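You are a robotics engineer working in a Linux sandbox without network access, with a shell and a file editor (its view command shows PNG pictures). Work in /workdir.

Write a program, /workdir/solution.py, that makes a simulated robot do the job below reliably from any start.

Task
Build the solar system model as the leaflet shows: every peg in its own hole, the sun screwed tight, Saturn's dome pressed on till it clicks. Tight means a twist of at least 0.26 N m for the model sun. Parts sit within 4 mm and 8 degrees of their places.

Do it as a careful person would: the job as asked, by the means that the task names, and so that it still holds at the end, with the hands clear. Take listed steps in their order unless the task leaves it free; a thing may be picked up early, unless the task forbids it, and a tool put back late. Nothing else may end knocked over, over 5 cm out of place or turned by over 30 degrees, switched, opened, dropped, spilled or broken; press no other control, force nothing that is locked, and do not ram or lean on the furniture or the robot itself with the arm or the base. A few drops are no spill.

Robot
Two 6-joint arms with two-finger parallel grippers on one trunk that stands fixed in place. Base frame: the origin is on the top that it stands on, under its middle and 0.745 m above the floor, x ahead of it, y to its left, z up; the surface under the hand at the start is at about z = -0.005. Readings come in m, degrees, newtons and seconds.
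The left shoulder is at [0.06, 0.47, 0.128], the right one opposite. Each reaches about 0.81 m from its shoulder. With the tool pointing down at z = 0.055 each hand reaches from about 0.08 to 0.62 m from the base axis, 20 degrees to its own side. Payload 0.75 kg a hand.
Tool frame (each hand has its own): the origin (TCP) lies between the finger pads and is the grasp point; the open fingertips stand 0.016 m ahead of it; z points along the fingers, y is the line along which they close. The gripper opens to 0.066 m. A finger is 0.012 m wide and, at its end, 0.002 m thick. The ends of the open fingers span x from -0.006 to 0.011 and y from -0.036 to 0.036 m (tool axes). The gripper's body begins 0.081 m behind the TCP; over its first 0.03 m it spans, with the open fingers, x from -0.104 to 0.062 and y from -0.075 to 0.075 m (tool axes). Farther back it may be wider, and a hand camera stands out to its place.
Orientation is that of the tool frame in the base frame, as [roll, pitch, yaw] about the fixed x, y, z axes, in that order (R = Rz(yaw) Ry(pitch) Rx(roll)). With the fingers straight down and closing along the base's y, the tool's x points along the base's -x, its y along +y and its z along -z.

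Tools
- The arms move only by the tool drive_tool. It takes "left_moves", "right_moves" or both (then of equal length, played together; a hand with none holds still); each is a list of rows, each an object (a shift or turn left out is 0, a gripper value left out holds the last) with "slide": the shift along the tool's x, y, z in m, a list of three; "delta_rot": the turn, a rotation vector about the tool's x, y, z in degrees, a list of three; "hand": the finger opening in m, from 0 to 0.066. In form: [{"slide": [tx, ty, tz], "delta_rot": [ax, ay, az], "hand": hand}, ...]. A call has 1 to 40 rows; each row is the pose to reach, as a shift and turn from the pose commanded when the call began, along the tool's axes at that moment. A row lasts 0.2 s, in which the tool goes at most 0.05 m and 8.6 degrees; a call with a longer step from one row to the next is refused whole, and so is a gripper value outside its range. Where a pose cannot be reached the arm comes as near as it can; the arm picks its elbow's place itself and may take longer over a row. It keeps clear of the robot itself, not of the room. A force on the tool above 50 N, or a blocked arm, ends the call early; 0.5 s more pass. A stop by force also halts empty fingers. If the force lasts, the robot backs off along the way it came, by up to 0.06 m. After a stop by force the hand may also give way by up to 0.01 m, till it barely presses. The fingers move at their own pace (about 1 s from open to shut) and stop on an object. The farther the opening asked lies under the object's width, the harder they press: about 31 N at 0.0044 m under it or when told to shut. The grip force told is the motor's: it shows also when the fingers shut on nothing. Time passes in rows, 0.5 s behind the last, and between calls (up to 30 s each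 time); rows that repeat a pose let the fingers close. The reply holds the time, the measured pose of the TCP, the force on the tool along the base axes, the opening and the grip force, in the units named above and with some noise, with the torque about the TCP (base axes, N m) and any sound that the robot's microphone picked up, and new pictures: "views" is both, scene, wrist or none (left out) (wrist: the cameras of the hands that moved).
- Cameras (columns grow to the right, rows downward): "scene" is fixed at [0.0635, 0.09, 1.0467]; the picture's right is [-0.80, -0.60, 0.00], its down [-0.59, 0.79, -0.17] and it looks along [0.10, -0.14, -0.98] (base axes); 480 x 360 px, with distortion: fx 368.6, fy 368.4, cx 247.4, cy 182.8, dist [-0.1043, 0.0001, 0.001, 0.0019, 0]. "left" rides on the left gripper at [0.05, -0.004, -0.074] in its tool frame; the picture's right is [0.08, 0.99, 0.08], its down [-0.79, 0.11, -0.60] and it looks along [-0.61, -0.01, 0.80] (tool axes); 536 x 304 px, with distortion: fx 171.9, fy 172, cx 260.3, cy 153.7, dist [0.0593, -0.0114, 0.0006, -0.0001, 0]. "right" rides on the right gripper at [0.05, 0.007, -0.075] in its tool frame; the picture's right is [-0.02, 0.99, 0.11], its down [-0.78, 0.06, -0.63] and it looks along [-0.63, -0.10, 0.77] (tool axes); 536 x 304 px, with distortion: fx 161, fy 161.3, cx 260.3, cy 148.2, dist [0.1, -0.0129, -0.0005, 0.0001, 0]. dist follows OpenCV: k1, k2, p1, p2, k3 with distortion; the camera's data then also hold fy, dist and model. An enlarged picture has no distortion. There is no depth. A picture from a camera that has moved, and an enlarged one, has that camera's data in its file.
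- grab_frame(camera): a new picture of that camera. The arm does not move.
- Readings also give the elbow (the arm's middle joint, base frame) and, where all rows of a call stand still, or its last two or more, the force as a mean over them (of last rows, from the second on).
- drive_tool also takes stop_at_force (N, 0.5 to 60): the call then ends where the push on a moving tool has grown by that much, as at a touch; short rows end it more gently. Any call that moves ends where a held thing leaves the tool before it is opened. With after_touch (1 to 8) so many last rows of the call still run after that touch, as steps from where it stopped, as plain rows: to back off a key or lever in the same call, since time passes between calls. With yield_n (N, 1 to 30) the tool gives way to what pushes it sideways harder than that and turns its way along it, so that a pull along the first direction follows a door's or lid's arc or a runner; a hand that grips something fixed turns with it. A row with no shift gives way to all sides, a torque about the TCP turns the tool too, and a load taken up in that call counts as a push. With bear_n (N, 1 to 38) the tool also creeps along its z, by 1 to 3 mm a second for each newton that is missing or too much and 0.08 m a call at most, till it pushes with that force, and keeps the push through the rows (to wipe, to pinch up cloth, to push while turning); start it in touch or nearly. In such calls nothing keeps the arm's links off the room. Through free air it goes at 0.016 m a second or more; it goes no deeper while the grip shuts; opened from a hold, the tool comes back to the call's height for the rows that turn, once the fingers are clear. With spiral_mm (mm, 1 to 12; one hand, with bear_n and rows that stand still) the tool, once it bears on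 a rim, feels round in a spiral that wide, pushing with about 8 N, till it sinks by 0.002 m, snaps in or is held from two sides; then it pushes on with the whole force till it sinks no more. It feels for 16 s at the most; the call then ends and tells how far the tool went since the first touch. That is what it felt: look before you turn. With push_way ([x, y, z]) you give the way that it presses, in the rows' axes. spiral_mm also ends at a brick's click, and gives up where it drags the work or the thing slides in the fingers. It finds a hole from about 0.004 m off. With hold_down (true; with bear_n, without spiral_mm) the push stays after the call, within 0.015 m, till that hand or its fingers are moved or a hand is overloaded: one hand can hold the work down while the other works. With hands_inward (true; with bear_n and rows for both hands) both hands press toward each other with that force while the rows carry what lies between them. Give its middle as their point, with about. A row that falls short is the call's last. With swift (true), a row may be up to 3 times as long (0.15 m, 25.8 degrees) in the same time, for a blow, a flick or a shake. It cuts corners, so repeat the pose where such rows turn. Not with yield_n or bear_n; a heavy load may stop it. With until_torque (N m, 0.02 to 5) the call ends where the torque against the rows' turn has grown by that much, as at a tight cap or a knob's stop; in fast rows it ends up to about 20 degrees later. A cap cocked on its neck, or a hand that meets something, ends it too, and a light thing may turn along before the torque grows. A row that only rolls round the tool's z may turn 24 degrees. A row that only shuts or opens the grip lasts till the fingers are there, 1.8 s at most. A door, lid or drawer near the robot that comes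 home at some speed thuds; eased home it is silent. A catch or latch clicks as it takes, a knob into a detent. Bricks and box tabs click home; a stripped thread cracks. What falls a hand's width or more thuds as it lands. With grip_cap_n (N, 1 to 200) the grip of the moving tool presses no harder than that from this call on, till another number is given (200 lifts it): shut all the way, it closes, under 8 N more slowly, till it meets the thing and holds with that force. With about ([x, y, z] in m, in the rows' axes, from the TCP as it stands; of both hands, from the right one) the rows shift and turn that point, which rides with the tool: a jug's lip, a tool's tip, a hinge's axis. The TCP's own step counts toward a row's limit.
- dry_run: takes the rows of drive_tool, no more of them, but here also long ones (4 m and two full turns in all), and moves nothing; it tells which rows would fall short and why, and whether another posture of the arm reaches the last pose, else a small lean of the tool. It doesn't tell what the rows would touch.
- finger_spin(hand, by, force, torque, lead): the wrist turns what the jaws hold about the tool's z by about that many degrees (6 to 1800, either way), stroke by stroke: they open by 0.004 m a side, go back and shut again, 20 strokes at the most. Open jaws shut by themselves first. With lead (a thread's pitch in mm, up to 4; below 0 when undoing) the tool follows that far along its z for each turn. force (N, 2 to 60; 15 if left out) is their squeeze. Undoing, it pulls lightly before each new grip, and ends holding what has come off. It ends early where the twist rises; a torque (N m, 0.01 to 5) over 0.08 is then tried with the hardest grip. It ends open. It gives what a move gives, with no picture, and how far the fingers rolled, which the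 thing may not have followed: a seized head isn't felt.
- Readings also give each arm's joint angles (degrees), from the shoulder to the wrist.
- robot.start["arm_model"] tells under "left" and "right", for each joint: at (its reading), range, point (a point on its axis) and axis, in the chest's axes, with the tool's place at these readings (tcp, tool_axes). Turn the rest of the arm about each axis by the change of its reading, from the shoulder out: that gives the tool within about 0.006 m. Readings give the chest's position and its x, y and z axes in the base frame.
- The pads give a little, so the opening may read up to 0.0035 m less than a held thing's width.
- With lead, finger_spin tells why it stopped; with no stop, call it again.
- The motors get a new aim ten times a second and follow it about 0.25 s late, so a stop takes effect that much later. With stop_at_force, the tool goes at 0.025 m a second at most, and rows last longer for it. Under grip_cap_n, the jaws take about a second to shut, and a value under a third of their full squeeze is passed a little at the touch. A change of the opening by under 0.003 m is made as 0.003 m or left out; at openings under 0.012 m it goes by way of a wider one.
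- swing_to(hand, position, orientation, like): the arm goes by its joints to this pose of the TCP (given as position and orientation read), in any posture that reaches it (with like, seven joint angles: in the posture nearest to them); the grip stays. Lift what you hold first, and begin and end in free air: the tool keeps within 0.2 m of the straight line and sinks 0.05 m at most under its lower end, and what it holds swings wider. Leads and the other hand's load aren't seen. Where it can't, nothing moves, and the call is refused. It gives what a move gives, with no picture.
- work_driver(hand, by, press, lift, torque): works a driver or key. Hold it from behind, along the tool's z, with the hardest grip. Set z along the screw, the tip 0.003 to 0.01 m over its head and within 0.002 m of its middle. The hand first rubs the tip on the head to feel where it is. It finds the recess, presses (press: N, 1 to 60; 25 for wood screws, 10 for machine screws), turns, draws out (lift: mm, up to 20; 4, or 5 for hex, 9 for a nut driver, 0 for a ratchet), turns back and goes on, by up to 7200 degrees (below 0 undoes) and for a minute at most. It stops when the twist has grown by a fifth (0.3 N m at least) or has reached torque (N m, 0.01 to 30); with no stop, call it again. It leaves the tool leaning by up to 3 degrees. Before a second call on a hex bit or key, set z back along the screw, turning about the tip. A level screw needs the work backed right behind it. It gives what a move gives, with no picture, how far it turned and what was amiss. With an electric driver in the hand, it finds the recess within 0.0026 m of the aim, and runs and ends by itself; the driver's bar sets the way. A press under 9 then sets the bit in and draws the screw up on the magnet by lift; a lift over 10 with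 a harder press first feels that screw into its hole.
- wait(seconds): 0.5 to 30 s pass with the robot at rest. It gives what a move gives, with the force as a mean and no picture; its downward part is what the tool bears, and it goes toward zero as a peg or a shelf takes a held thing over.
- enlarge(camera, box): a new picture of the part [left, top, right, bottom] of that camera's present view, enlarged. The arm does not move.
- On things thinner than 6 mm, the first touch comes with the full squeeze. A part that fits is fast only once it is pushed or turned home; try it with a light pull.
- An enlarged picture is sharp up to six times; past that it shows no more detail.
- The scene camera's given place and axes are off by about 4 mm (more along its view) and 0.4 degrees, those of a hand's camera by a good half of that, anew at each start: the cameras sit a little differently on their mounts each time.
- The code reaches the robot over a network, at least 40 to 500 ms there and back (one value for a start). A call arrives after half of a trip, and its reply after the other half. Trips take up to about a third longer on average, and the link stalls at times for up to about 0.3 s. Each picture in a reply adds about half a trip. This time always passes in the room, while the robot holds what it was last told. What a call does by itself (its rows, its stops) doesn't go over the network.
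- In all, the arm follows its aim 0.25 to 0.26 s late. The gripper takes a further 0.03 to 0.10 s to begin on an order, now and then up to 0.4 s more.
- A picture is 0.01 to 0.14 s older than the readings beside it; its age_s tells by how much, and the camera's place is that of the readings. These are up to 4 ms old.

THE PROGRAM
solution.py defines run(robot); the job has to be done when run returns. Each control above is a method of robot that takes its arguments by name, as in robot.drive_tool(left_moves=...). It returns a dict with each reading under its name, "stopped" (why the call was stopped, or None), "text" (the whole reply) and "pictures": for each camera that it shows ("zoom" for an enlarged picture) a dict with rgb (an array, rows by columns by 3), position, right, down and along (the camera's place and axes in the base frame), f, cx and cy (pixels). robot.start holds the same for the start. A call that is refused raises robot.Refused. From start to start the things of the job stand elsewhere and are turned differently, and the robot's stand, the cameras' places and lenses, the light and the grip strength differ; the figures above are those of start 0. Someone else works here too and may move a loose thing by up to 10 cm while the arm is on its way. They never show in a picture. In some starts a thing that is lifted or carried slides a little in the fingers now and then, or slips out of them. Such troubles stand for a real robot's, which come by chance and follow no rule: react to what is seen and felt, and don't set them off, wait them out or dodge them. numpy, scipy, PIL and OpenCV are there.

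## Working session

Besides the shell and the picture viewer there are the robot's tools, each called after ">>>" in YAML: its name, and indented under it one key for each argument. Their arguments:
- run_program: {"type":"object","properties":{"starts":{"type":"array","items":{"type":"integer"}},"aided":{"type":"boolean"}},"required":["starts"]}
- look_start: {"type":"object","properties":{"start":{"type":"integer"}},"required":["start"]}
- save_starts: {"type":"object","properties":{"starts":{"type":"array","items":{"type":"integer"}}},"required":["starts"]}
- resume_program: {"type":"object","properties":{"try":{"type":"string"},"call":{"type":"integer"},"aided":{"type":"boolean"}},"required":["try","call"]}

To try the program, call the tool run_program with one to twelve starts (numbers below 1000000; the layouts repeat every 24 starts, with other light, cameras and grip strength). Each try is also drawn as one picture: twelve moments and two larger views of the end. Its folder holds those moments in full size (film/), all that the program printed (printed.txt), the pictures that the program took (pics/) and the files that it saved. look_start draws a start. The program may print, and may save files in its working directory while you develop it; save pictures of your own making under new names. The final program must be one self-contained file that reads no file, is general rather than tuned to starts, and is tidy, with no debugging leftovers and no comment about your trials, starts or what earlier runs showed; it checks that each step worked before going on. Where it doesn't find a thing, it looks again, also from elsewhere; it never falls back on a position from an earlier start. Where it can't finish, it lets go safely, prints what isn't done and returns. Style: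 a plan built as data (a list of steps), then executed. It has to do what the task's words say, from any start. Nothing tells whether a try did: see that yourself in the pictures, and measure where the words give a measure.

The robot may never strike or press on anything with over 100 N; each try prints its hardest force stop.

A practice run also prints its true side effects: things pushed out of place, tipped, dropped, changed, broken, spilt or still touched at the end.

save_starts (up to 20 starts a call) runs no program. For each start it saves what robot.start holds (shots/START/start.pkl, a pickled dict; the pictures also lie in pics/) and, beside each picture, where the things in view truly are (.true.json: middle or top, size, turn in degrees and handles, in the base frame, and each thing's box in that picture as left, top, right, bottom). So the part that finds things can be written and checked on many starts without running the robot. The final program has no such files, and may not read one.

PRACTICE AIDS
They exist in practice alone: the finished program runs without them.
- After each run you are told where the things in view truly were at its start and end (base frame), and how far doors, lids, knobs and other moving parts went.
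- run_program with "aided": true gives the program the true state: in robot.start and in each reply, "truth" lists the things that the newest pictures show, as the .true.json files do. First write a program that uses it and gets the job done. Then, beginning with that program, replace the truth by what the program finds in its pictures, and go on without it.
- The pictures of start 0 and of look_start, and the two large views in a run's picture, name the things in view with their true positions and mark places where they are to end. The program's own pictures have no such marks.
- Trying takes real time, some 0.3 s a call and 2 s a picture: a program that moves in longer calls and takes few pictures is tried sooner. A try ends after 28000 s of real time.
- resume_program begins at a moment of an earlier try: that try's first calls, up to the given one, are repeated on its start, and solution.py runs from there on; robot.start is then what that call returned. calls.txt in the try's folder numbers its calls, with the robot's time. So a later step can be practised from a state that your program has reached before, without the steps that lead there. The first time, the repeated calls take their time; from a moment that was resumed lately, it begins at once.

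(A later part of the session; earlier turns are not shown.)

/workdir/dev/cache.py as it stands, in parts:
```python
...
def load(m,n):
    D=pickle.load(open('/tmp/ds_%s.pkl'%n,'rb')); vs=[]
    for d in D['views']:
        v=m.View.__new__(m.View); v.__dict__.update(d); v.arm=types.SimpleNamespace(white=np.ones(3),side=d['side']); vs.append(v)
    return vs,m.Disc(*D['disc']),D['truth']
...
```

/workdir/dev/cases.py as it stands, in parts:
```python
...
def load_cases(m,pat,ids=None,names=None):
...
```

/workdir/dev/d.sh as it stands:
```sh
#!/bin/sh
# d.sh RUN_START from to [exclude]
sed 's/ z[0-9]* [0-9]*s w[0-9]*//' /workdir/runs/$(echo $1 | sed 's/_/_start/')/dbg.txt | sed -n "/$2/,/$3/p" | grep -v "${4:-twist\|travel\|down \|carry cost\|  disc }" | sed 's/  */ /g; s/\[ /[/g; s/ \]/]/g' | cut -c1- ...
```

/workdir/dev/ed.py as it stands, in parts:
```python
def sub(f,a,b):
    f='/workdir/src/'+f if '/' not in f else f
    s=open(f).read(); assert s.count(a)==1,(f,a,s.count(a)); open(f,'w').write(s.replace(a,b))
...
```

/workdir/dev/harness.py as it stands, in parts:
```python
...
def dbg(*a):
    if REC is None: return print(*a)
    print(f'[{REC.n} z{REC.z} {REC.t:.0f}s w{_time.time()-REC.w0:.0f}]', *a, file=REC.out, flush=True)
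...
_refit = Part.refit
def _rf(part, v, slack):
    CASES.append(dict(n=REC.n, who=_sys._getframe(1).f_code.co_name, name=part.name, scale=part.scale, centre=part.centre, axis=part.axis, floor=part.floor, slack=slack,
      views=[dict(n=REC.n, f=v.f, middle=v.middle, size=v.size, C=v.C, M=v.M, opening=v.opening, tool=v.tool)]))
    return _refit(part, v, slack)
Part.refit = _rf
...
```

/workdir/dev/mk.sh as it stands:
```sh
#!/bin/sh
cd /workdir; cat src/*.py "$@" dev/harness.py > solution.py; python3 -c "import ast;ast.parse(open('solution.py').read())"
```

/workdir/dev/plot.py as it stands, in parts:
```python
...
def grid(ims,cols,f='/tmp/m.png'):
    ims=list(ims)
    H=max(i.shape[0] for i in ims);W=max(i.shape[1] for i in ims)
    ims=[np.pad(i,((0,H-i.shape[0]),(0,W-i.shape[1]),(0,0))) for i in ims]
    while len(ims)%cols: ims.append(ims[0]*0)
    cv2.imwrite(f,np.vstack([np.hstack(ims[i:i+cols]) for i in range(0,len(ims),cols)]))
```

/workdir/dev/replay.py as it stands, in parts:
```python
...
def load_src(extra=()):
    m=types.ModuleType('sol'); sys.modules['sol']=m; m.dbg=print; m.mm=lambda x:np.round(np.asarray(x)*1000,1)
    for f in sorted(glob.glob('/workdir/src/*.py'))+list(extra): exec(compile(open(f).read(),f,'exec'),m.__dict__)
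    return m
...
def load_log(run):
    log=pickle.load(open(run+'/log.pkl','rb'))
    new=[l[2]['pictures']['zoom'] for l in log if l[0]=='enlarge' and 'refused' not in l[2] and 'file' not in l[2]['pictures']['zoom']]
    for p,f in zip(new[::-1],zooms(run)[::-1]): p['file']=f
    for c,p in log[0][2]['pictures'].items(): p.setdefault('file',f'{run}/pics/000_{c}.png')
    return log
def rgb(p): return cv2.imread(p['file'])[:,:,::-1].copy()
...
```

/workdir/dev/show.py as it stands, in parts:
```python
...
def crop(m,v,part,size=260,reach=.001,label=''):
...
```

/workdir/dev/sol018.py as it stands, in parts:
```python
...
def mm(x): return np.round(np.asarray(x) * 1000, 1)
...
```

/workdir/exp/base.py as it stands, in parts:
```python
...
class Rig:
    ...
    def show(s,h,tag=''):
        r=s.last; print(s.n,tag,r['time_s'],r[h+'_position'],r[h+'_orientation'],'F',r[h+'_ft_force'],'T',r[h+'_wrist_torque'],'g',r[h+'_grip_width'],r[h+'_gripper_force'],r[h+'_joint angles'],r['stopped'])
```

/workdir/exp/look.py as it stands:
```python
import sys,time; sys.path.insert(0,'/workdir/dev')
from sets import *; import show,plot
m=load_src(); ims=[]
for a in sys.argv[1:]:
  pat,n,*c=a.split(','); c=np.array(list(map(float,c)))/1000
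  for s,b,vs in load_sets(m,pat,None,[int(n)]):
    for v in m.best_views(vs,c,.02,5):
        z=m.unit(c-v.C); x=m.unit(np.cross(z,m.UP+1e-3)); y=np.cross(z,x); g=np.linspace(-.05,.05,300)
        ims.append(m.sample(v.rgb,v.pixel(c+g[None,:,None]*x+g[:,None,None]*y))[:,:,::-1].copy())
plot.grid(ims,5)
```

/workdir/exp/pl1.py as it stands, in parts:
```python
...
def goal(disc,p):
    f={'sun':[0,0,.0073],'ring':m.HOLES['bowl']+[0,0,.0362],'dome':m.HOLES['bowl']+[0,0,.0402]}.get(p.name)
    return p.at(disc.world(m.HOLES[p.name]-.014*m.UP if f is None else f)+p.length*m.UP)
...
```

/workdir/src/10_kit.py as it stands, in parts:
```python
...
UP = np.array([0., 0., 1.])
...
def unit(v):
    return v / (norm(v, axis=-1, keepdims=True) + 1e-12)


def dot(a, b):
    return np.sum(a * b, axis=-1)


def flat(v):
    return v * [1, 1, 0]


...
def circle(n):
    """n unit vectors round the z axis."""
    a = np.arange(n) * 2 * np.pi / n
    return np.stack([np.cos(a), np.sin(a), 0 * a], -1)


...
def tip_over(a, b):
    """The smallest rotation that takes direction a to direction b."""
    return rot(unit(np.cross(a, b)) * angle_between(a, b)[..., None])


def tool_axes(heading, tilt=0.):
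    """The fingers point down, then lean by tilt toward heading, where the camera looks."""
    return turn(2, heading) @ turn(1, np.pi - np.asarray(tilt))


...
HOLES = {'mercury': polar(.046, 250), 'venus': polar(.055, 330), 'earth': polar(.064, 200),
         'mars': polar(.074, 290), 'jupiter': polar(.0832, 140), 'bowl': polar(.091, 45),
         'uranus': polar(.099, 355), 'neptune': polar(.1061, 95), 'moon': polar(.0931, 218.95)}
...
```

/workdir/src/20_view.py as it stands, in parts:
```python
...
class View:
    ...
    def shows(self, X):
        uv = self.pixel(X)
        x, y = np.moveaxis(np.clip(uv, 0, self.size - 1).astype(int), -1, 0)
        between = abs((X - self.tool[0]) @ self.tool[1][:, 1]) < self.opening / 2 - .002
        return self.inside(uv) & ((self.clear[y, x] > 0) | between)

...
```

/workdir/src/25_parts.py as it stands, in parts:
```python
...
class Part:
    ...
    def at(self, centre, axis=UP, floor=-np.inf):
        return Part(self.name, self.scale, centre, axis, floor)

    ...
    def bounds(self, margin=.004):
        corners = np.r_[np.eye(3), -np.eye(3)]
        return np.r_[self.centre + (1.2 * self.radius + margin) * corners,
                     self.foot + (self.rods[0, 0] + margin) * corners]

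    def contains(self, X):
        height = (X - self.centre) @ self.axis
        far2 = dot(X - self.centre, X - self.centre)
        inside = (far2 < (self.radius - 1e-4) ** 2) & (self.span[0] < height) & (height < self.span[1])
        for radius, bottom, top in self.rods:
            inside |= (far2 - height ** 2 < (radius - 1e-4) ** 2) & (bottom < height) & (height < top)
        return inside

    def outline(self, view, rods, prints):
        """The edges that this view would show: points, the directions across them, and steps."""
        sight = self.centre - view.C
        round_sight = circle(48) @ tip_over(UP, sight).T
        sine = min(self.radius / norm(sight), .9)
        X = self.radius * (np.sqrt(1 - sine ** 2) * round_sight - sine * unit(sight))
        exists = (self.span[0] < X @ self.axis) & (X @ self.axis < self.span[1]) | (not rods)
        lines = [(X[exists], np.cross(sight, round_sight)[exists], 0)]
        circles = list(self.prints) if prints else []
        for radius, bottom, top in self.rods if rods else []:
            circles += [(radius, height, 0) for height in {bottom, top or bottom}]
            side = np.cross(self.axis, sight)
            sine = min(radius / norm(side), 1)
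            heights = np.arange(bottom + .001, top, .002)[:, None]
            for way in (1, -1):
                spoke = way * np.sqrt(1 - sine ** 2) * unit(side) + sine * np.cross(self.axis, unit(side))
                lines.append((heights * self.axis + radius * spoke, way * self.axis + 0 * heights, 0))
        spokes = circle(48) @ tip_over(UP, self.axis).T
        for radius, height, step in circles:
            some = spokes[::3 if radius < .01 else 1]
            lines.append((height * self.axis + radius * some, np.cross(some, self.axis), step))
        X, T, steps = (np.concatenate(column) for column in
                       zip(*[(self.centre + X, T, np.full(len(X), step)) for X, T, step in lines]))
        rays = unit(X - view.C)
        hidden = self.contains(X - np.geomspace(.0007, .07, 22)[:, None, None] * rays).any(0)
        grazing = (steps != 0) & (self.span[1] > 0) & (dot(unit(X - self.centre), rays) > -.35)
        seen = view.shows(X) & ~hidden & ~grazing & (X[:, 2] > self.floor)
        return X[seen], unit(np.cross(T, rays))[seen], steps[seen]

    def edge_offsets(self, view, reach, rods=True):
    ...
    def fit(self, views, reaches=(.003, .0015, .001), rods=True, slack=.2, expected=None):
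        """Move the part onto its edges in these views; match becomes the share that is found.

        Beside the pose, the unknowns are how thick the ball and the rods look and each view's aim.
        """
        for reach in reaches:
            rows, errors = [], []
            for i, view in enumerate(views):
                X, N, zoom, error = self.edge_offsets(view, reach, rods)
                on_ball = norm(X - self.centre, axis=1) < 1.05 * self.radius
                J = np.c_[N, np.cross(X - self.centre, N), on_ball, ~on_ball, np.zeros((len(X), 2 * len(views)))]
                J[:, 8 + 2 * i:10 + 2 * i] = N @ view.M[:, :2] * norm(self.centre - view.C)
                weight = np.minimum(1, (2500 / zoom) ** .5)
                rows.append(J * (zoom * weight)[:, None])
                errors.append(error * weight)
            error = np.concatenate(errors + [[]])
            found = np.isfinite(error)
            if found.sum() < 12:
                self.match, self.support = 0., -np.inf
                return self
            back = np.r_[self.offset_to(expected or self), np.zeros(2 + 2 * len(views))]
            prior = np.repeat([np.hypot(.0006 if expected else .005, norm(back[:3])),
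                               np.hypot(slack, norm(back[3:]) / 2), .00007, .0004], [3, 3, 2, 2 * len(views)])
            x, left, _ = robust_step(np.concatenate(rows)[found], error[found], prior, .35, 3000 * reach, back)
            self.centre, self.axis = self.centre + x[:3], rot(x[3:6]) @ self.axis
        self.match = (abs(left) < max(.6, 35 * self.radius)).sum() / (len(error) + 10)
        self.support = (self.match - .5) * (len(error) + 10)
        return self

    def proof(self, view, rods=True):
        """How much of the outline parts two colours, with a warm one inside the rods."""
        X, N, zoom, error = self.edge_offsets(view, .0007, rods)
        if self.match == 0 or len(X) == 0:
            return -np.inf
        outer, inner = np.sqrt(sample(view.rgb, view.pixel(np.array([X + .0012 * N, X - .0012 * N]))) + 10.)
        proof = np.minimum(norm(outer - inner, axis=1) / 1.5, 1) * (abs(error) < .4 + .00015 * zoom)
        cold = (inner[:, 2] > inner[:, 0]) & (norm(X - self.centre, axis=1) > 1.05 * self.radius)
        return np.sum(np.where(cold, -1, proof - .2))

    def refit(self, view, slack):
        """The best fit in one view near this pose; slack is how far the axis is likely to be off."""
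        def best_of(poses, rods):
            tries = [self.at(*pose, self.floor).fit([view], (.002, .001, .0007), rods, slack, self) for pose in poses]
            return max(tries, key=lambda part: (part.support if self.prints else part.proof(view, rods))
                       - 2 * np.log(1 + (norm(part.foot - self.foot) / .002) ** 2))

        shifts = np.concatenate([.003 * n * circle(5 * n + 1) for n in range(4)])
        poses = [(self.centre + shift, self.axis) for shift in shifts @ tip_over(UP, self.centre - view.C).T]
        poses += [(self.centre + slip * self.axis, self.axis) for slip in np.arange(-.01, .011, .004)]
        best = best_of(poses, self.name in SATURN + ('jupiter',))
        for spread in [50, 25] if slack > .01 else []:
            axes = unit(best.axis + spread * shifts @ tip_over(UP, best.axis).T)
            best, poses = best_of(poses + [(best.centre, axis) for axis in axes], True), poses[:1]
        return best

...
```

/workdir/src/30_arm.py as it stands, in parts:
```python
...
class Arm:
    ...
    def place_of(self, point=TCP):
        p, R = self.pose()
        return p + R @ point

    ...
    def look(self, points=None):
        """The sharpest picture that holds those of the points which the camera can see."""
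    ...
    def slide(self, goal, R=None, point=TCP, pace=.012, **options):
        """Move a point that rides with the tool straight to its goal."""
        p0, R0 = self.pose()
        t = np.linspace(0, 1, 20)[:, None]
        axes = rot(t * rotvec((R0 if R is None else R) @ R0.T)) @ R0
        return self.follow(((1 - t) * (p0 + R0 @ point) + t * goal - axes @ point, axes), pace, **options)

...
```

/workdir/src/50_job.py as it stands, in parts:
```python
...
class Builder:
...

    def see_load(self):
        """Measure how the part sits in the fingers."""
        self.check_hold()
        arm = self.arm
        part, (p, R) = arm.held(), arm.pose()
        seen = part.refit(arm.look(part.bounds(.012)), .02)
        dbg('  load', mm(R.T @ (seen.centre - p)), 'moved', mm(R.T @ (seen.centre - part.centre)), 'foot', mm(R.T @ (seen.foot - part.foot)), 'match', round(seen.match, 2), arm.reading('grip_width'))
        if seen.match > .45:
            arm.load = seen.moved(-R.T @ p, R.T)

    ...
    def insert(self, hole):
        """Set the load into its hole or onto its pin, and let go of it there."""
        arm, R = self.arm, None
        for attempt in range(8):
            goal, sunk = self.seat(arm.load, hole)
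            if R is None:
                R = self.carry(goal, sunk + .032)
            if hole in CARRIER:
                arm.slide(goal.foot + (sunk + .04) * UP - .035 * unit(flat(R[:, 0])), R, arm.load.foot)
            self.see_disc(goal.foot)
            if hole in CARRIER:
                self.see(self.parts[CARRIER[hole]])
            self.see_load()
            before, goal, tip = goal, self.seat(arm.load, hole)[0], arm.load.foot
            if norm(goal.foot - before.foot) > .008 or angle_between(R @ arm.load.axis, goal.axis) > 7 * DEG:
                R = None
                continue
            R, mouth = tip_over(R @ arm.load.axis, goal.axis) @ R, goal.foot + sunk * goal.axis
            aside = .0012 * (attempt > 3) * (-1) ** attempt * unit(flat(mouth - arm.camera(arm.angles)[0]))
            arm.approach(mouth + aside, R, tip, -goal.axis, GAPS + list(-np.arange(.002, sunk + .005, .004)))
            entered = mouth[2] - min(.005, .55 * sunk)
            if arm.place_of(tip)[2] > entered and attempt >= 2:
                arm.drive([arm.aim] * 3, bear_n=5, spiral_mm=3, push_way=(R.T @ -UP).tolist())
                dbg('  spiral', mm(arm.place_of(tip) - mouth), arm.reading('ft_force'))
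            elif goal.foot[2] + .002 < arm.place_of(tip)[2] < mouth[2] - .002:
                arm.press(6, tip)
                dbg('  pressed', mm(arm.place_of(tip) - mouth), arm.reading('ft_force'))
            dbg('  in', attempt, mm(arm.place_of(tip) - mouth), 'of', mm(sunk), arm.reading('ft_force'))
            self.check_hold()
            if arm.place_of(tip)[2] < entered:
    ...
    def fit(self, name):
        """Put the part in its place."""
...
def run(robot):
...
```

View /tmp/m.png

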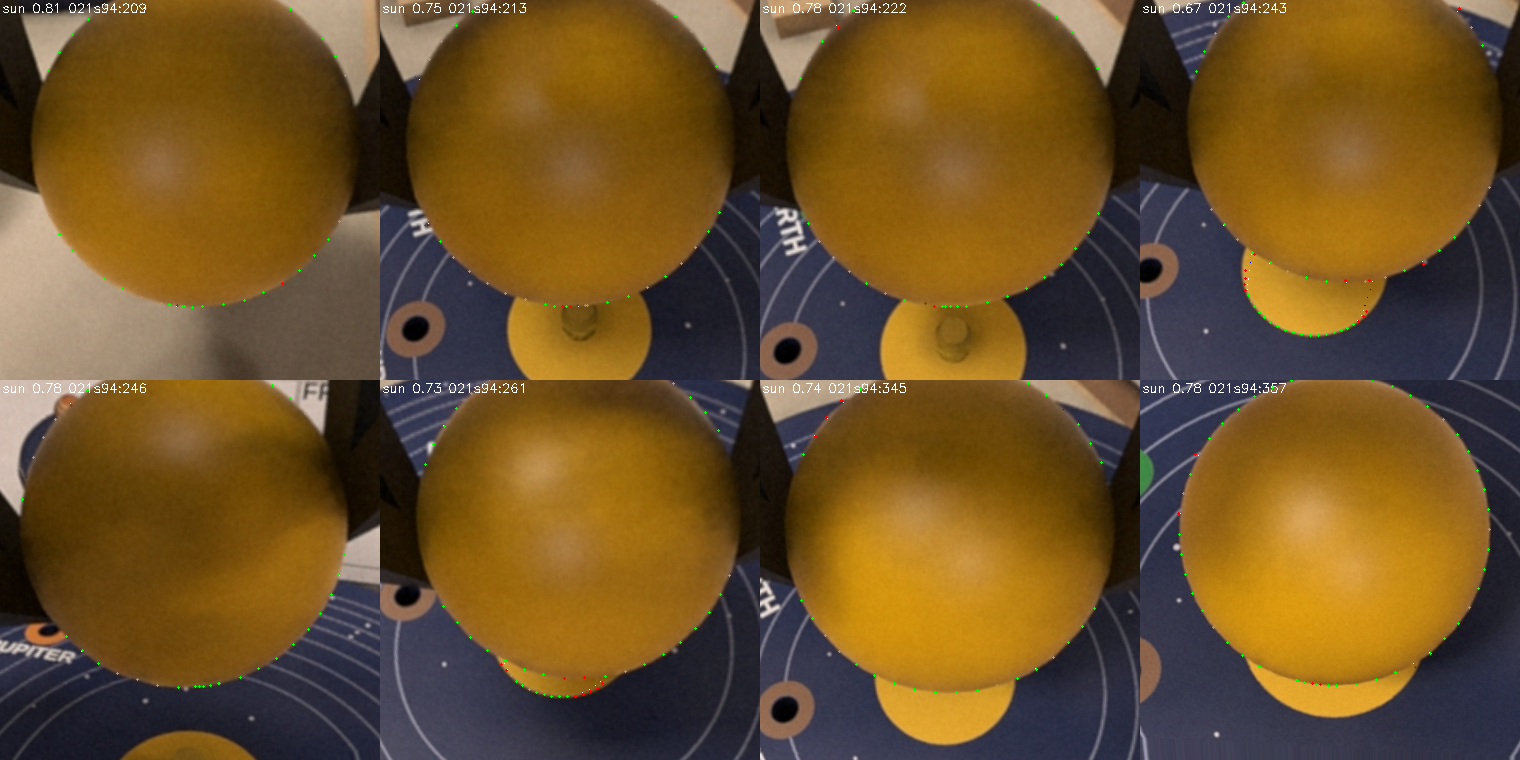

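```bash
cd /workdir && export OMP_NUM_THREADS=1; mkdir -p dev/src021 && cp src/*.py dev/src021/; cat > exp/fit4.py <<'E'
import sys,re; sys.path.insert(0,'/workdir/dev')
from cases import *; import show,plot
m=load_src(); ims=[]
for c,p,vs in load_cases(m,'021',['021s91:208','021s91:213','021s91:216','021s91:225']):
    v=vs[0]; P,R=v.tool; best=[]
    for x in np.arange(-.012,.013,.003):
      for z in np.arange(0,.03,.003):
        q=p.at(P+R@[x,0,z],p.axis).fit([v],(.002,.001,.0007),False); best.append((q.proof(v,False),q))
    q=max(best,key=lambda b:b[0])[1]; print(c['id'],m.mm(R.T@(q.centre-P)),q.match, R.T@p.axis)
    q=q.refit(v,.02); print(m.mm(R.T@(q.centre-P)),q.match,R.T@q.axis); ims.append(show.crop(m,v,q,size=380,reach=.0007,label=c['id']))
plot.grid(ims,4)
E
python3 exp/fit4.py; cat dev/sets.py; cat exp/det5.py; (python3 dev/sets.py 021_start84 > /tmp/s84.txt 2>&1 &) ; (python3 dev/sets.py 021_start91 > /tmp/s91.txt 2>&1 &)
```

```text
021s91:208 [-7.4  0.5 19.9] 0.7843137254901961 [-0.5126 -0.1959 -0.836 ]
[-7.5  0.5 19.9] 0.8285714285714286 [-0.0873 -0.3312 -0.9395]
021s91:213 [-7.5  0.5 19.9] 0.78 [-0.5146 -0.1995 -0.8339]
[-7.4  0.6 19.8] 0.7971014492753623 [-0.0902 -0.3303 -0.9396]
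021s91:216 [-7.4  0.6 19.7] 0.7843137254901961 [ 0.0233 -0.3064 -0.9516]
[-7.4  0.6 19.7] 0.8428571428571429 [-0.0838 -0.3308 -0.94  ]
021s91:225 [-7.4  0.6 19.7] 0.7647058823529411 [ 0.0456 -0.324  -0.945 ]
[-7.3  0.6 19.7] 0.8333333333333334 [-0.1286 -0.3411 -0.9312]
# replays a run with its own program and stores every multi-view set (note_parts, review)
import sys,os; sys.path.insert(0,'/workdir/dev')
from replay import *
def pv(v): return dict(file=v.file,f=v.f,middle=v.middle,size=v.size,C=v.C,M=v.M,opening=v.opening,tool=v.tool)
def pp(p): return dict(name=p.name,scale=p.scale,centre=p.centre,axis=p.axis,floor=p.floor)
def build(run):
    m=types.ModuleType('old'); exec(open(run+'/solution.py').read(),m.__dict__); m.dbg=lambda *a:None; r=Replay(run); out=[]; m.Part.refit=m._refit
    vi=m.View.__init__
    def init(s,pic,arm): vi(s,pic,arm); s.file=pic['file']
    m.View.__init__=init
    def state(b,kind,views,**k):
        d=lambda x:(x.origin,x.yaw,x.scale)
        out.append(dict(kind=kind,n=r.i,views=[pv(v) for v in views],disc=d(b.disc),board=d(b.board),parts=[pp(p) for p in b.parts.values()],done=list(b.done),**k))
    no=m.Builder.note_parts
    def note(b,names,views,*a,**k): state(b,'note',views,names=names); return no(b,names,views,*a,**k)
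    m.Builder.note_parts=note
    sd=m.Builder.see_disc
    def see_disc(b,near):
        x=sd(b,near); f=sys._getframe(1)
        if f.f_code.co_name=='review': state(b,'review',f.f_locals['views'])
        return x
    m.Builder.see_disc=see_disc
    try: m._main(r)
    except BaseException as e: print(repr(e)[:80])
    pickle.dump(out,open(run+'/sets.pkl','wb')); print(run,[(o['kind'],o['n']) for o in out],r.i,len(r.log))
def load_sets(m,pat,kind=None,ns=None):
    for run in sorted(glob.glob('/workdir/runs/'+pat+'*')):
        if not os.path.exists(run+'/sets.pkl'): continue
        for i,s in enumerate(pickle.load(open(run+'/sets.pkl','rb'))):
            if kind and s['kind']!=kind or ns and i not in ns and s['n'] not in ns: continue
            vs=[]
            for d in s['views']:
                v=m.View.__new__(m.View); v.__dict__.update(d); v.rgb=rgb(d); vs.append(v)
            b=m.Builder(Replay(run)); b.disc,b.board,b.done=m.Disc(*s['disc']),m.Disc(*s['board']),s['done']
            b.parts={p['name']:m.Part(**p) for p in s['parts']}; s['id']=run.split('/')[-1].replace('_start','s')+':%d'%s['n']
            yield s,b,vs
if __name__=='__main__':
    for a in sys.argv[1:]: build('/workdir/runs/'+a)
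# note_parts on stored sets of a run
import sys,time; sys.path.insert(0,'/workdir/dev')
from sets import *
m=load_src(); TT=pickle.load(open('/workdir/dev/truths.pkl','rb')); m.dbg=lambda *a:None
for pat in sys.argv[1:]:
  leaf=None
  for s,b,vs in load_sets(m,pat.split(":")[0],None,list(map(int,pat.split(":")[1:]))):
    t0=time.time(); b.leaflet=leaf=leaf or m.find_leaflet(vs,b.board); old=dict(b.parts); o=[]
    if s['kind']=='review':
        for n in b.fitted:
            if n=='bowl': continue
            p=b.seat(b.parts[n],n)[0] if n=='dome' else b.parts[n]; q=b.parts[n]=p.recognise(vs); o.append(f"{n[:3]}{q.match:.2f}t{q.tilt/m.DEG:.0f}"+('' if b.sits(q,n) else 'OUT'))
    else:
        for n in s['names']: b.parts.pop(n,None)
        n=s['names'][0]; b.note_parts(s['names'],vs,[b.seat(m.Part(n,b.disc.scale,None),n)[0]] if len(s['names'])==1 else [])
        T=TT[1000+int(s['id'].split('s')[1].split(':')[0])%24]
        for n in s['names']:
            if n not in b.parts: o.append(n+':MISSING'); continue
            q=b.parts[n]; e=np.linalg.norm((q.centre-b.board.origin-np.subtract(T[n]['centre'],T['disc']['centre']))[:2]) if n in T else 0
            o.append(f"{n[:3]}{q.match:.2f}"+(f"t{q.tilt/m.DEG:.0f}" if q.tilt>.05 else '')+(f'FAR{e*1000:.0f}' if e>.03 else ''))
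    print(s['id'],s['kind'],len(vs),f'{time.time()-t0:.0f}s',*o,flush=True)
```

```bash
cd /workdir && W=220 sh dev/d.sh 021_92 "found" "STEP fit sun" | head -3 | cut -c1-400; grep found runs/021_start92/dbg.txt | cut -c1-520;  W=170 sh dev/d.sh 021_92 "STEP fit earth" "STEP fit nep"; W=170 sh dev/d.sh 021_92 "STEP fit bowl" "STEP fit dome"
```

```text
[189] found jupiter[370, -90, 52] t0 m0.92 mercury[150, -134, 40] t0 m0.90 dome[420, -194, 20] t0 m0.86 ring[341, -191, 16] t0 m0.85 moon[245, 309, 45] t0 m0.84 mars[481, 287, 46] t0 m0.87 neptune[489, 187, 49] t0 m0.85 
[189] STEP fit sun
[641] found dome[419, -193, 20] t0 m0.92 jupiter[369, -88, 52] t0 m0.92 ring[340, -189, 17] t0 m0.90 uranus[176, 156, 44] t0 m0.86 neptune[488, 189, 49] t0 m0.83 bowl[328, 347, 50] t0 m0.77 earth[217, -266, 48] t2 m0.59
[189 z161 145s w470] found jupiter[370, -90, 52] t0 m0.92 mercury[150, -134, 40] t0 m0.90 dome[420, -194, 20] t0 m0.86 ring[341, -191, 16] t0 m0.85 moon[245, 309, 45] t0 m0.84 mars[481, 287, 46] t0 m0.87 neptune[489, 187, 49] t0 m0.85 uranus[176, 156, 44] t0 m0.82 bowl[329, 345, 50] t0 m0.79 sun[434, -105, 37] t0 m0.75 venus[406, 387, 41] t0 m0.74
[641 z349 711s w1164] found dome[419, -193, 20] t0 m0.92 jupiter[369, -88, 52] t0 m0.92 ring[340, -189, 17] t0 m0.90 uranus[176, 156, 44] t0 m0.86 neptune[488, 189, 49] t0 m0.83 bowl[328, 347, 50] t0 m0.77 earth[217, -266, 48] t2 m0.59
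[683 z381 786s w1224] found earth[220, -277, 41] t0 m0.78
[921 z443 1116s w1610] found bowl[413, -2, 55] t0 m0.80
[953 z471 1145s w1640] found ring[140, -159, -2] t0 m0.97
[473] STEP fit earth
[641] disc [0.3557 0.0608 0.0224] -92.65906542279077 0.9272436983371539 [8, 7]
[641] leaflet 0.83 (array([510.2, 119.7, -1.7]), 0)
[641] found dome[419, -193, 20] t0 m0.92 jupiter[369, -88, 52] t0 m0.92 ring[340, -189, 17] t0 m0.90 uranus[176, 156, 44] t0 m0.86 neptune[488, 189, 49] t0 m0.83 bowl[328
[650] inspected earth [216.9 -266.2 47.8] [0.015 0.0054 0.9999] 0.18 4
[650] TROUBLE the earth did not show from nearby
[650] STEP fit earth
[683] found earth[220, -277, 41] t0 m0.78
[683] MOVE earth to earth right cost 5.2 direct 5.2 tilt 34 axis in tool [-0.5183 -0.2079 -0.8295] [2. 0. 8.]
[686] see earth [-0.2 0.8 0.7] foot [-0.9 1.2 0.7] tilt 1.0 match 0.84
[692] shut 0.0205 0.022 [-0.2, 2.8, 2.1]
[694] load [2. 0.4 6.5] moved [-0.4 0.4 -2.2] foot [-1.2 -0.6 -1.5] match 0.84 0.0205
[699] load [2.2 0.1 6.9] moved [0.3 -0.3 0.4] foot [0.4 -0.3 0.3] match 0.81 0.0205
[706] in 0 [1.1 2.7 -0.4] of 13.0 [3.5, 7.3, 6.5]
[709] NO TRACK
[710] load [1.9 -0.1 6.7] moved [-0.3 -0.2 -0.1] foot [-1.7 -0.8 0.8] match 0.82 0.0205
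[717] in 1 [1.1 3.2 -0.3] of 13.0 [3.0, 8.0, 5.8]
[720] load [2.1 -0. 6.4] moved [0.2 0.1 -0.3] foot [8.7 0.8 -6.9] match 0.8 0.0205
[725] NO TRACK
[726] load [1.8 0.1 6.5] moved [-0.4 0.1 0.1] foot [-0.5 0.1 0.2] match 0.83 0.0205
[735] in 3 [-0. -0.1 -13.] of 13.0 [0.5, 3.1, 2.6]
[740] NO TRACK
[741] see earth [-0.1 0.4 -1.1] foot [-0.6 0.4 -1.1] tilt 0.6 match 0.49
[751] inspected earth [338. 117.6 52.] [-0.0049 0.0112 0.9999] 0.66 4
[751] STEP fit neptune
[842] STEP fit bowl
[842] MOVE bowl to bowl left cost 1.7 direct 1.7 tilt 16 axis in tool [-0.2756 0. -0.9613] [2. 0. 8.]
[846] see bowl [0.2 0.3 0.6] foot [-0.1 -0.1 0.6] tilt 0.4 match 0.7
[852] shut 0.0297 0.0312 [0.1, 0.5, 1.1]
[854] load [2.2 -0.1 6.5] moved [0.4 -0.1 -0.8] foot [0.3 0.6 -0.8] match 0.73 0.0297
[859] load [2.2 0. 7.1] moved [0. 0.1 0.5] foot [0.1 0.1 0.5] match 0.71 0.0297
[868] in 0 [0.4 -0.4 -13.6] of 13.0 [3.2, -4.5, 7.1]
[873] see bowl [-0.1 0.7 -0.1] foot [0. 0.3 -0.1] tilt 0.5 match 0.72
[873] STEP fit ring
[873] MOVE ring to ring right cost 1.8 direct 1.8 tilt 24 axis in tool [-0.4067 -0. -0.9135] [2. 0. 8.]
[878] see ring [-0.2 0.6 -1.] foot [-0.2 0.6 -1.] tilt 0.1 match 0.96
[884] shut 0.0512 0.0543 [0.6, -0.5, 1.7]
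[886] load [2.2 0.1 6.7] moved [0.4 0.1 -1.2] foot [0.4 0.1 -1.2] match 0.95 0.0512
[892] see bowl [1.7 4.3 3.8] foot [-4.5 1.6 4.3] tilt 8.7 match 0.29
[892] TROUBLE the bowl is not where it was
[896] load [1.9 0.3 7.1] moved [-0.3 0.2 0.4] foot [-0.3 0.2 0.4] match 0.95 0.0512
[904] STEP fit bowl
[921] found bowl[413, -2, 55] t0 m0.80
[921] STEP fit ring
[953] found ring[140, -159, -2] t0 m0.97
[953] MOVE ring to ring right cost 43.4 direct 43.4 tilt 16 axis in tool [0.2756 0. -0.9613] [-1. 0. 12.]
[955] see ring [0.2 0.1 0.3] foot [0.2 0.1 0.3] tilt 0.1 match 0.96
[961] shut 0.0515 0.0543 [-2.6, -1.4, 14.7]
[963] load [-0.9 0. 15.7] moved [-0.3 0. -0.4] foot [-0.3 0. -0.4] match 0.96 0.0515
[969] see bowl [-0. -0.2 1.8] foot [0.1 -0.7 1.8] tilt 0.5 match 0.57
[970] load [-1.2 0.6 15.4] moved [-0.3 0.6 -0.4] foot [-0.3 0.6 -0.4] match 0.95 0.0515
[979] in 0 [0.3 0.7 -12.2] of 10.3 [4.3, 5.3, 4.1]
[984] see ring [0.1 0.2 -2.3] foot [0.1 0.3 -2.3] tilt 0.5 match 0.96
[984] STEP fit dome
```

```bash
cd /workdir && export OMP_NUM_THREADS=1; grep -c "NO TRACK" runs/021_*/dbg.txt; cat dev/replay.py | head -40; cat > exp/pic.py <<'E'
import sys; sys.path.insert(0,'/workdir/dev')
from replay import *; import plot
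ims=[]
for a in sys.argv[1:]:
    run,*ns=a.split(':'); log=load_log('/workdir/runs/'+run.replace('s','_start'))
    for n in ns: ims.append(rgb(log[int(n)][2]['pictures']['zoom'])[:,:,::-1].copy())
plot.grid(ims,3)
E
python3 exp/pic.py 021s92:708:724:739:892:969 021s94:241
```

```text
runs/021_start78/dbg.txt:0
runs/021_start79/dbg.txt:0
runs/021_start84/dbg.txt:0
runs/021_start85/dbg.txt:0
runs/021_start86/dbg.txt:0
runs/021_start88/dbg.txt:0
runs/021_start89/dbg.txt:0
runs/021_start90/dbg.txt:0
runs/021_start91/dbg.txt:0
runs/021_start92/dbg.txt:3
runs/021_start94/dbg.txt:1
runs/021_start95/dbg.txt:0
import pickle,glob,cv2,numpy as np,sys,types
np.set_printoptions(precision=4,suppress=True,linewidth=200)
def load_src(extra=()):
    m=types.ModuleType('sol'); sys.modules['sol']=m; m.dbg=print; m.mm=lambda x:np.round(np.asarray(x)*1000,1)
    for f in sorted(glob.glob('/workdir/src/*.py'))+list(extra): exec(compile(open(f).read(),f,'exec'),m.__dict__)
    return m
class End(BaseException): pass
def zooms(run): return sorted(glob.glob(run+'/pics/*zoom.png'),key=lambda f:int(f.split('/')[-1].split('_')[0]))
def load_log(run):
    log=pickle.load(open(run+'/log.pkl','rb'))
    new=[l[2]['pictures']['zoom'] for l in log if l[0]=='enlarge' and 'refused' not in l[2] and 'file' not in l[2]['pictures']['zoom']]
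    for p,f in zip(new[::-1],zooms(run)[::-1]): p['file']=f
    for c,p in log[0][2]['pictures'].items(): p.setdefault('file',f'{run}/pics/000_{c}.png')
    return log
def rgb(p): return cv2.imread(p['file'])[:,:,::-1].copy()
class Replay:
    class Refused(Exception): pass
    def __init__(s,run,stop=10**9):
        s.log=load_log(run); s.i=0; s.stop=stop; s.truth={}
        s.start=s.log[0][2]; s.tr(s.start)
        for c,p in s.start['pictures'].items(): p['rgb']=rgb(p)
    def tr(s,r):
        for t in r.get('truth') or []: s.truth[t['name'].split()[-1]]=t
    def __getattr__(s,name):
        if name.startswith('__'): raise AttributeError(name)
        def f(**kw):
            s.i+=1
            if s.i>=len(s.log) or s.i>s.stop or s.log[s.i][0]!=name: raise End(s.i,name)
            r=s.log[s.i][2]
            if 'refused' in r: raise s.Refused(r['refused'])
            s.tr(r)
            if name=='enlarge':
                p=r['pictures']['zoom']; r=dict(r); r['pictures']={'zoom':dict(p,rgb=rgb(p))}
            return r
        return f
```

View /tmp/m.png

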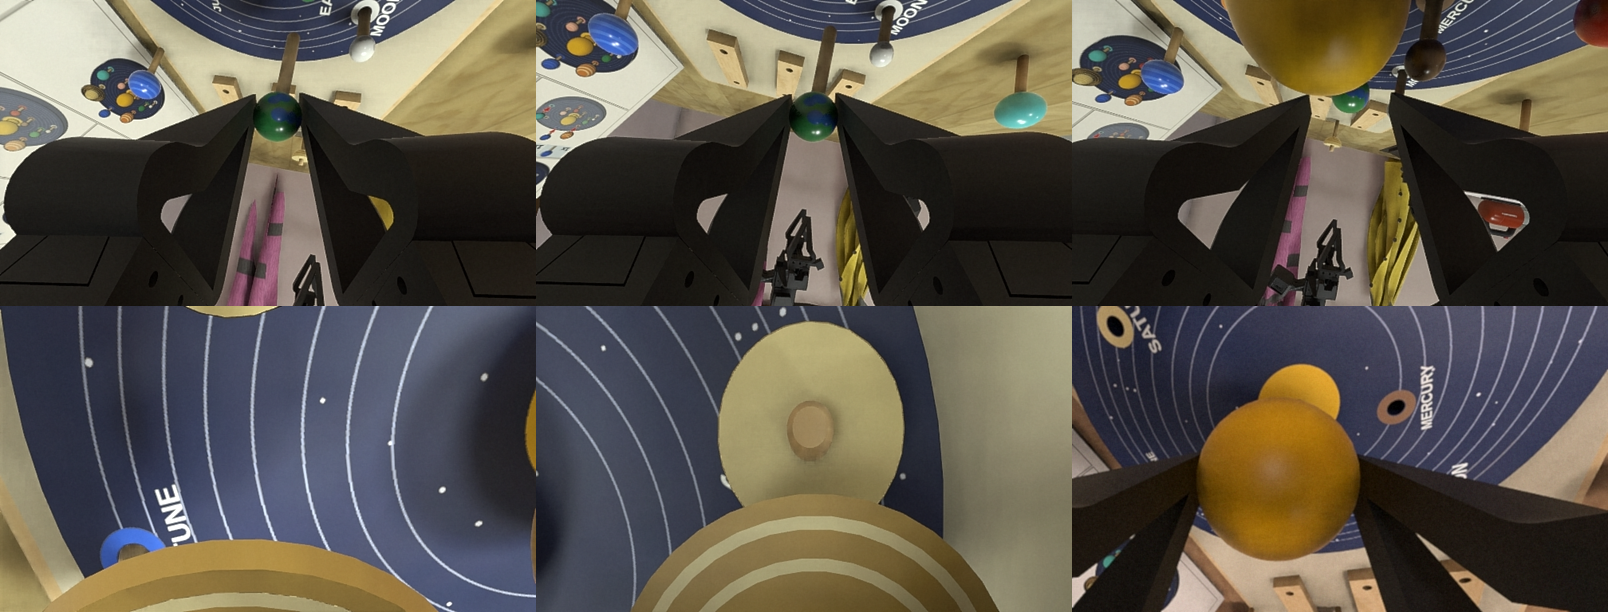

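```bash
cd /workdir && export OMP_NUM_THREADS=1; for f in runs/01[89]*/dbg.txt runs/021*/dbg.txt; do awk -v f=$f '/MOVE/{n=$6} /  spiral/{print substr(f,6,12), n, $0}' $f; done | sed 's/\[[0-9]* z[^]]*\]//' | cut -c1-120; cat /tmp/s84.txt /tmp/s91.txt; for f in runs/021*/dbg.txt; do awk -v f=$f '/MOVE/{n=$6; t=$15} /  in [0-9]/{if (p!="" && $6!="0") print p; p=substr(f,15,2)" "n" t"t" "$0}' $f; done | sed 's/ z[0-9]* [0-9]*s w[0-9]*//; s/  */ /g' | cut -c1-120
```

```text
018_start72/ dome    spiral [ 0.1 -0.2 -0.9] [4.4, 5.2, 8.0]
018_start72/ dome    spiral [ 1.1  0.8 -0.7] [-2.5, -1.0, 7.5]
018_start72/ dome    spiral [ 0.1 -1.2  0.5] [-0.7, 0.0, 6.3]
018_start72/ dome    spiral [ 0.4  3.  -0.2] [2.2, 1.9, 7.5]
018_start74/ dome    spiral [3.1 5.7 0.2] [3.3, 4.3, 10.0]
018_start74/ dome    spiral [ 1.7  2.9 -0. ] [4.0, 6.1, 9.5]
018_start74/ dome    spiral [3.6 3.9 1. ] [3.2, 5.8, 11.0]
018_start74/ dome    spiral [2.  1.1 0.5] [-3.5, -6.2, 6.3]
018_start76/ bowl    spiral [ -0.1   1.1 -10.9] [1.5, -3.9, 1.3]
018_start76/ dome    spiral [-0.   0.  -0.3] [4.2, 3.2, 8.4]
018_start76/ dome    spiral [ 1.6 -2.1 -0.6] [-1.0, -1.9, 3.8]
018_start76/ dome    spiral [-0.8  0.   1. ] [3.5, 5.6, 8.1]
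018_start76/ dome    spiral [ 1.1 -2.5 -1.5] [1.8, 1.9, 6.8]
018_start81/ dome    spiral [1.6 2.5 0.1] [-3.8, -5.4, 6.7]
018_start81/ dome    spiral [ 0.2  0.7 -0.1] [2.6, 3.0, 8.6]
018_start81/ dome    spiral [3.2 5.7 0.4] [-1.9, -2.0, 5.6]
018_start81/ dome    spiral [0.5 1.6 0.4] [-2.1, -1.3, 8.6]
018_start83/ dome    spiral [ 0.1 -1.6 -0.1] [0.7, 3.0, 7.8]
018_start83/ dome    spiral [1.  1.6 0.3] [-5.5, -8.0, 5.2]
018_start83/ dome    spiral [3.4 5.3 0.1] [-3.2, -5.3, 6.1]
018_start83/ dome    spiral [-0.3 -1.2  1.2] [4.0, 5.6, 8.6]
021_start78/ moon    spiral [  0.2  -0.7 -14.2] [0.7, 1.0, 2.2]
021_start85/ moon    spiral [  0.8  -1.7 -14.1] [0.1, -0.3, 1.9]
021_start91/ sun    spiral [  6.1 -13.7  -2.8] [-2.8, -6.9, -0.7]
021_start94/ sun    spiral [ 1.5  1.9 -2.5] [-8.8, -6.6, 6.9]
021_start94/ sun    spiral [ 1.3 -0.1  0.1] [2.7, 7.9, 6.9]
021_start94/ sun    spiral [ 0.3 -1.4 -0.8] [-1.7, -0.5, 4.7]
78 venus t16 [394] in 0 [ 1.4 -1.4 -0.1] of 13.6 [2.1, -6.2, 9.0]
78 mercury t8 [435] in 0 [ 0.7 -0.6 -0.1] of 13.6 [0.4, -0.5, 7.0]
78 moon t8 [509] in 0 [ 0.8 -0.7 -0.8] of 13.6 [1.3, -2.0, 7.7]
78 moon t8 [518] in 1 [ 1.2 -0.2 0.1] of 13.6 [1.7, -0.3, 9.8]
78 earth t16 [557] in 0 [ 1. -1. 0.1] of 13.6 [0.8, -1.5, 7.0]
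79 bowl t17 [703] in 0 [ 0.6 0.4 -1.4] of 13.8 [-4.4, -3.5, 7.0]
84 sun t35 [286] in 0 [ 2.9 2.4 -0.3] of 4.5 [0.6, 1.9, 8.7]
84 sun t35 [296] in 1 [ 1.2 1.3 -0.7] of 4.5 [-2.1, -1.5, 6.5]
84 earth t8 [590] in 0 [ 0.8 -0.6 -0.8] of 13.4 [0.5, -1.0, 6.5]
85 sun t16 [219] in 0 [ 0.3 0.6 -1.6] of 4.5 [-1.4, -4.4, 5.6]
85 venus t20 [383] in 0 [ 1.7 -2. 0.1] of 13.4 [2.9, -5.8, 7.9]
85 moon t8 [491] in 0 [-0.4 -0.5 -1.1] of 13.4 [0.4, -1.7, 5.1]
85 moon t8 [501] in 1 [ 0.1 -1.4 0.4] of 13.4 [-1.3, 0.3, 6.1]
85 uranus t24 [608] in 0 [ 0.2 0.4 -0.8] of 13.4 [-1.5, -3.1, 11.0]
85 uranus t24 [618] in 1 [0.1 2.8 0.7] of 13.4 [-2.2, -1.9, 10.9]
88 sun t26 [221] in 0 [ 0.1 -0.9 -2.3] of 4.5 [-0.4, 0.3, 8.4]
89 dome t15 [767] in 0 [0.9 2.5 0.3] of 4.8 [5.3, 7.3, 6.1]
90 earth t32 [512] in 0 [ 0.9 -0.6 -0.7] of 13.5 [-0.8, -0.3, 8.1]
91 sun t30 [222] in 1 [-0.3 1.2 3.9] of 4.5 [-3.1, -2.9, 13.4]
92 earth t34 [706] in 0 [ 1.1 2.7 -0.4] of 13.0 [3.5, 7.3, 6.5]
92 earth t34 [717] in 1 [ 1.1 3.2 -0.3] of 13.0 [3.0, 8.0, 5.8]
94 sun t8 [219] in 0 [-0.7 0.9 0.7] of 4.6 [-0.2, -0.1, 6.4]
94 sun t8 [228] in 1 [-0.2 1. 0.8] of 4.6 [-1.3, -0.1, 6.9]
94 sun t8 [238] in 2 [ 1.5 1.9 -2.5] of 4.6 [-8.8, -6.6, 6.9]
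94 sun t8 [257] in 5 [ 1.3 -0.1 0.1] of 4.6 [2.7, 7.9, 6.9]
94 mars t8 [588] in 0 [ 1.5 -0.1 0.1] of 13.6 [1.3, 2.0, 9.1]
94 bowl t8 [788] in 0 [-1.6 0.4 0.2] of 13.6 [2.3, 2.9, 8.1]
94 bowl t8 [797] in 1 [-1.1 -0.1 0. ] of 13.6 [2.5, 2.3, 7.7]
95 mars t16 [464] in 0 [ 0.8 -0.4 -0.5] of 13.7 [0.3, -3.4, 8.2]
95 moon t8 [506] in 0 [ 1.3 -1.1 -0.7] of 13.7 [0.6, 2.3, 11.2]
95 uranus t32 [614] in 0 [ 0.9 -4.8 0.1] of 13.7 [2.0, -6.3, 6.9]
```

```bash
cd /workdir && export OMP_NUM_THREADS=1; cat > /tmp/e1.py <<'E'
from ed import *
f='src/25_parts.py'
sub(f,"""        grazing = (steps != 0) & (self.span[1] > 0) & (dot(unit(X - self.centre), rays) > -.35)
        seen = view.shows(X) & ~hidden & ~grazing & (X[:, 2] > self.floor)
""","""        grazing = (steps != 0) & (self.span[1] > 0) & (dot(unit(X - self.centre), rays) > -.35)
        merging = ~self.on_ball(X) & (abs(norm(np.cross(rays, sight), axis=1) - self.radius) < .001)
        seen = view.shows(X) & ~hidden & ~grazing & ~merging & (X[:, 2] > self.floor)
""")
sub(f,"""    def contains(self, X):""","""    def on_ball(self, X):
        return norm(X - self.centre, axis=-1) < 1.05 * self.radius

    def contains(self, X):""")
sub(f,"on_ball = norm(X - self.centre, axis=1) < 1.05 * self.radius","on_ball = self.on_ball(X)")
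sub(f,"(norm(X - self.centre, axis=1) > 1.05 * self.radius)","~self.on_ball(X)")
sub(f,'''    def refit(self, view, slack):
        """The best fit in one view near this pose; slack is how far the axis is likely to be off."""''','''    def refit(self, view, slack, held=False):
        """The best fit in one view near this pose; slack is how far the axis is likely to be off."""''')
sub(f,"""        shifts = np.concatenate([.003 * n * circle(5 * n + 1) for n in range(4)])
        poses = [(self.centre + shift, self.axis) for shift in shifts @ tip_over(UP, self.centre - view.C).T]
""","""        shifts = .003 * (scatter(view.tool[1][:, 1], 5) if held else scatter(self.centre - view.C, 3))
        poses = [(self.centre + shift, self.axis) for shift in shifts]
""")
sub(f,"""        for spread in [50, 25] if slack > .01 else []:
            axes = unit(best.axis + spread * shifts @ tip_over(UP, best.axis).T)
""","""        for spread in [.15, .075] if slack > .01 else []:
            axes = unit(best.axis + spread * scatter(best.axis, 3))
""")
sub('src/10_kit.py','''def tool_axes(''','''def scatter(normal, rings):
    """Points one apart, in rings round the origin, in the plane with this normal."""
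    return np.concatenate([n * circle(5 * n + 1) for n in range(rings + 1)]) @ tip_over(UP, normal).T


def tool_axes(''')
f='src/50_job.py'
sub(f,"part.refit(arm.look(part.bounds(.012)), .02)","part.refit(arm.look(part.bounds(.012)), .02, held=True)")
sub(f,"arm.slide(goal.foot + (sunk + .04) * UP - .035 * unit(flat(R[:, 0])), R, arm.load.foot)","arm.slide(goal.foot + (sunk + .04) * UP - flat(R @ [.033, 0, .045]), R, arm.load.foot)")
sub(f,"if arm.place_of(tip)[2] > entered and attempt >= 2:","if arm.place_of(tip)[2] > entered and attempt >= 2 and hole in HOLES:")
f='dev/harness.py'
sub(f,"def _rf(part, v, slack):","def _rf(part, v, slack, **k):")
sub(f,"return _refit(part, v, slack)","return _refit(part, v, slack, **k)")
E
PYTHONPATH=dev python3 /tmp/e1.py
cat > exp/fit5.py <<'E'
# compare the present refit with what the run logged
import sys,re,time; sys.path.insert(0,'/workdir/dev')
from cases import *; import show,plot
m=load_src(); M={}; out=[]; N=0; t0=time.time()
num=lambda s:np.array(list(map(float,s.split())))
for f in glob.glob('/workdir/runs/'+sys.argv[1]+'*/dbg.txt'):
    for l in open(f):
        g=re.match(r'\[(\d+) .*\]   (?:see|load) .* \[(.*)\] foot \[(.*)\].* match ([\d.]+)',l)
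        if g: M[f.split('/')[-2].replace('_start','s')+':'+g[1]]=num(g[2]),num(g[3]),float(g[4])
for c,p,vs in load_cases(m,sys.argv[1],None,sys.argv[3:]):
    if sys.argv[2] not in (c['who'],'all'): continue
    held=c['who']=='see_load'; q=p.refit(vs[0],c['slack'],held); R=vs[0].tool[1].T if held else np.eye(3); N+=1
    dc,df=m.mm(R@(q.centre-p.centre)),m.mm(R@(q.foot-p.foot)); o=M[c['id']]; e=np.linalg.norm(df-o[1])
    if e>1.2:
        out.append((-e,show.crop(m,vs[0],q,size=380,reach=.0007,label=c['id']))); print(c['id'],c['who'][-4:],c['name'][:3],'old',o[2],o[0],o[1],'new',round(q.match,2),dc,df,flush=True)
print(N,(time.time()-t0)/N); out.sort(key=lambda o:o[0]); out and plot.grid([o[1] for o in out[:12]],4)
E
timeout 570 python3 exp/fit5.py 021 all sun | sed 's/  */ /g'; cat /tmp/s84.txt /tmp/s91.txt
```

```text
021s84:197 see sun old 0.7 [0.4 0.5 0. ] [ 0.3 -0.8 0.1] new 0.7 [0.4 0.5 0. ] [-0.6 3.5 0.1]
021s84:205 load sun old 0.7 [-4.8 -0.1 1.3] [-2.2 0.3 -0.1] new 0.7 [-4.8 -0.1 1.3] [ 0. 0.9 -1.6]
021s84:209 load sun old 0.73 [0.2 0. 0.5] [-15.2 5.8 4.9] new 0.65 [0.2 0. 0.5] [-13.9 8.9 4. ]
021s91:208 load sun old 0.36 [-3. -0. 5.2] [ 3.2 -1.6 0.6] new 0.83 [-9.5 0.2 11.3] [-24.2 4.9 14.9]
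021s91:213 load sun old 0.52 [-3.3 0.1 5.5] [-21.8 3.8 9.7] new 0.8 [-9.5 0.2 11.2] [-24.2 4.6 14.9]
021s91:216 load sun old 0.54 [-0.2 -0.3 -0.1] [-1.1 0.4 -0.3] new 0.82 [-6.3 0.1 5.6] [-2.7 0.9 5.2]
021s91:225 load sun old 0.49 [ 0.3 0.8 -0.5] [ 0.8 -0.1 -0.2] new 0.83 [-6.2 -0.1 5.3] [-0.3 0.5 4.8]
021s94:209 load sun old 0.81 [ 0.7 -0.3 -0.9] [ 4.1 1.7 -1.6] new 0.78 [ 0.7 -0.3 -0.8] [ 0.7 -0.3 -0.8]
021s94:246 load sun old 0.78 [-0.2 0. -0. ] [-13.6 -4.9 7.7] new 0.66 [-0.2 0. -0. ] [ 4.1 0. -4.3]
021s94:357 see sun old 0.78 [0. 0.2 1.2] [-3.9 -2.7 1.6] new 0.76 [0.1 0.2 1.2] [0.1 0.2 1.2]
154 0.9988510732526903
Trouble: the sun sits badly in the fingers
The model is built.
/workdir/runs/021_start84 [('note', 189), ('note', 255), ('review', 836)] 837 838
```

```bash
cd /workdir && export OMP_NUM_THREADS=1; grep -m1 found runs/021_start84/dbg.txt | grep -o "sun[^m]*m[0-9.]*"; W=170 sh dev/d.sh 021_84 "STEP fit sun" "MOVE" xxx | head -8; python3 exp/look.py 021_start84,189,432,-89,25; cp /tmp/m.png /tmp/m1.png; grep -n enlarge runs/021_start84/calls.txt | sed -n 160,165p | cut -c1-100; python3 exp/pic.py 021s84:191:194; python3 -c "
import cv2,numpy as np
a=cv2.imread('/tmp/m1.png');b=cv2.imread('/tmp/m.png');w=min(a.shape[1],b.shape[1]);cv2.imwrite('/tmp/m.png',np.vstack([a[:,:w],b[:,:w]]))"
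```

```text
sun[433, -89, 25] t72 m0.89
[189] STEP fit sun
[189] travel [433. -118. 103.7] level [221.2 138.7] cost 0.139 leeway 30
[192] travel [420.4 -96.5 107.5] level [100.5 107.5] cost 0.085 leeway 39
[194] inspected sun [432.5 -89.4 25.1] [0.0252 0.0163 0.9995] 0.8 2
[194] MOVE sun to sun right cost 2.1 direct 2.1 tilt 22 axis in tool [-0.4067 -0. -0.9135] [2. 0. 8.]
[222] STEP fit sun
[222] travel [140. -160. 151.2] level [89.1 151.2] cost 0.089 leeway 34
[231] travel [140. -160. 151.2] level [151.9 151.2] cost 0.087 leeway 34
187:187 124.1 s enlarge
188:188 124.2 s enlarge
192:192 165.0 s enlarge
194:194 168.6 s enlarge
197:197 172.5 s enlarge
205:205 182.6 s enlargeTraceback (most recent call last):
  File "/workdir/exp/pic.py", line 6, in <module>
    for n in ns: ims.append(rgb(log[int(n)][2]['pictures']['zoom'])[:,:,::-1].copy())
                                ~~~~~~~~~~~~~~~~~~~~~~~~~~^^^^^^^^
KeyError: 'zoom'
```

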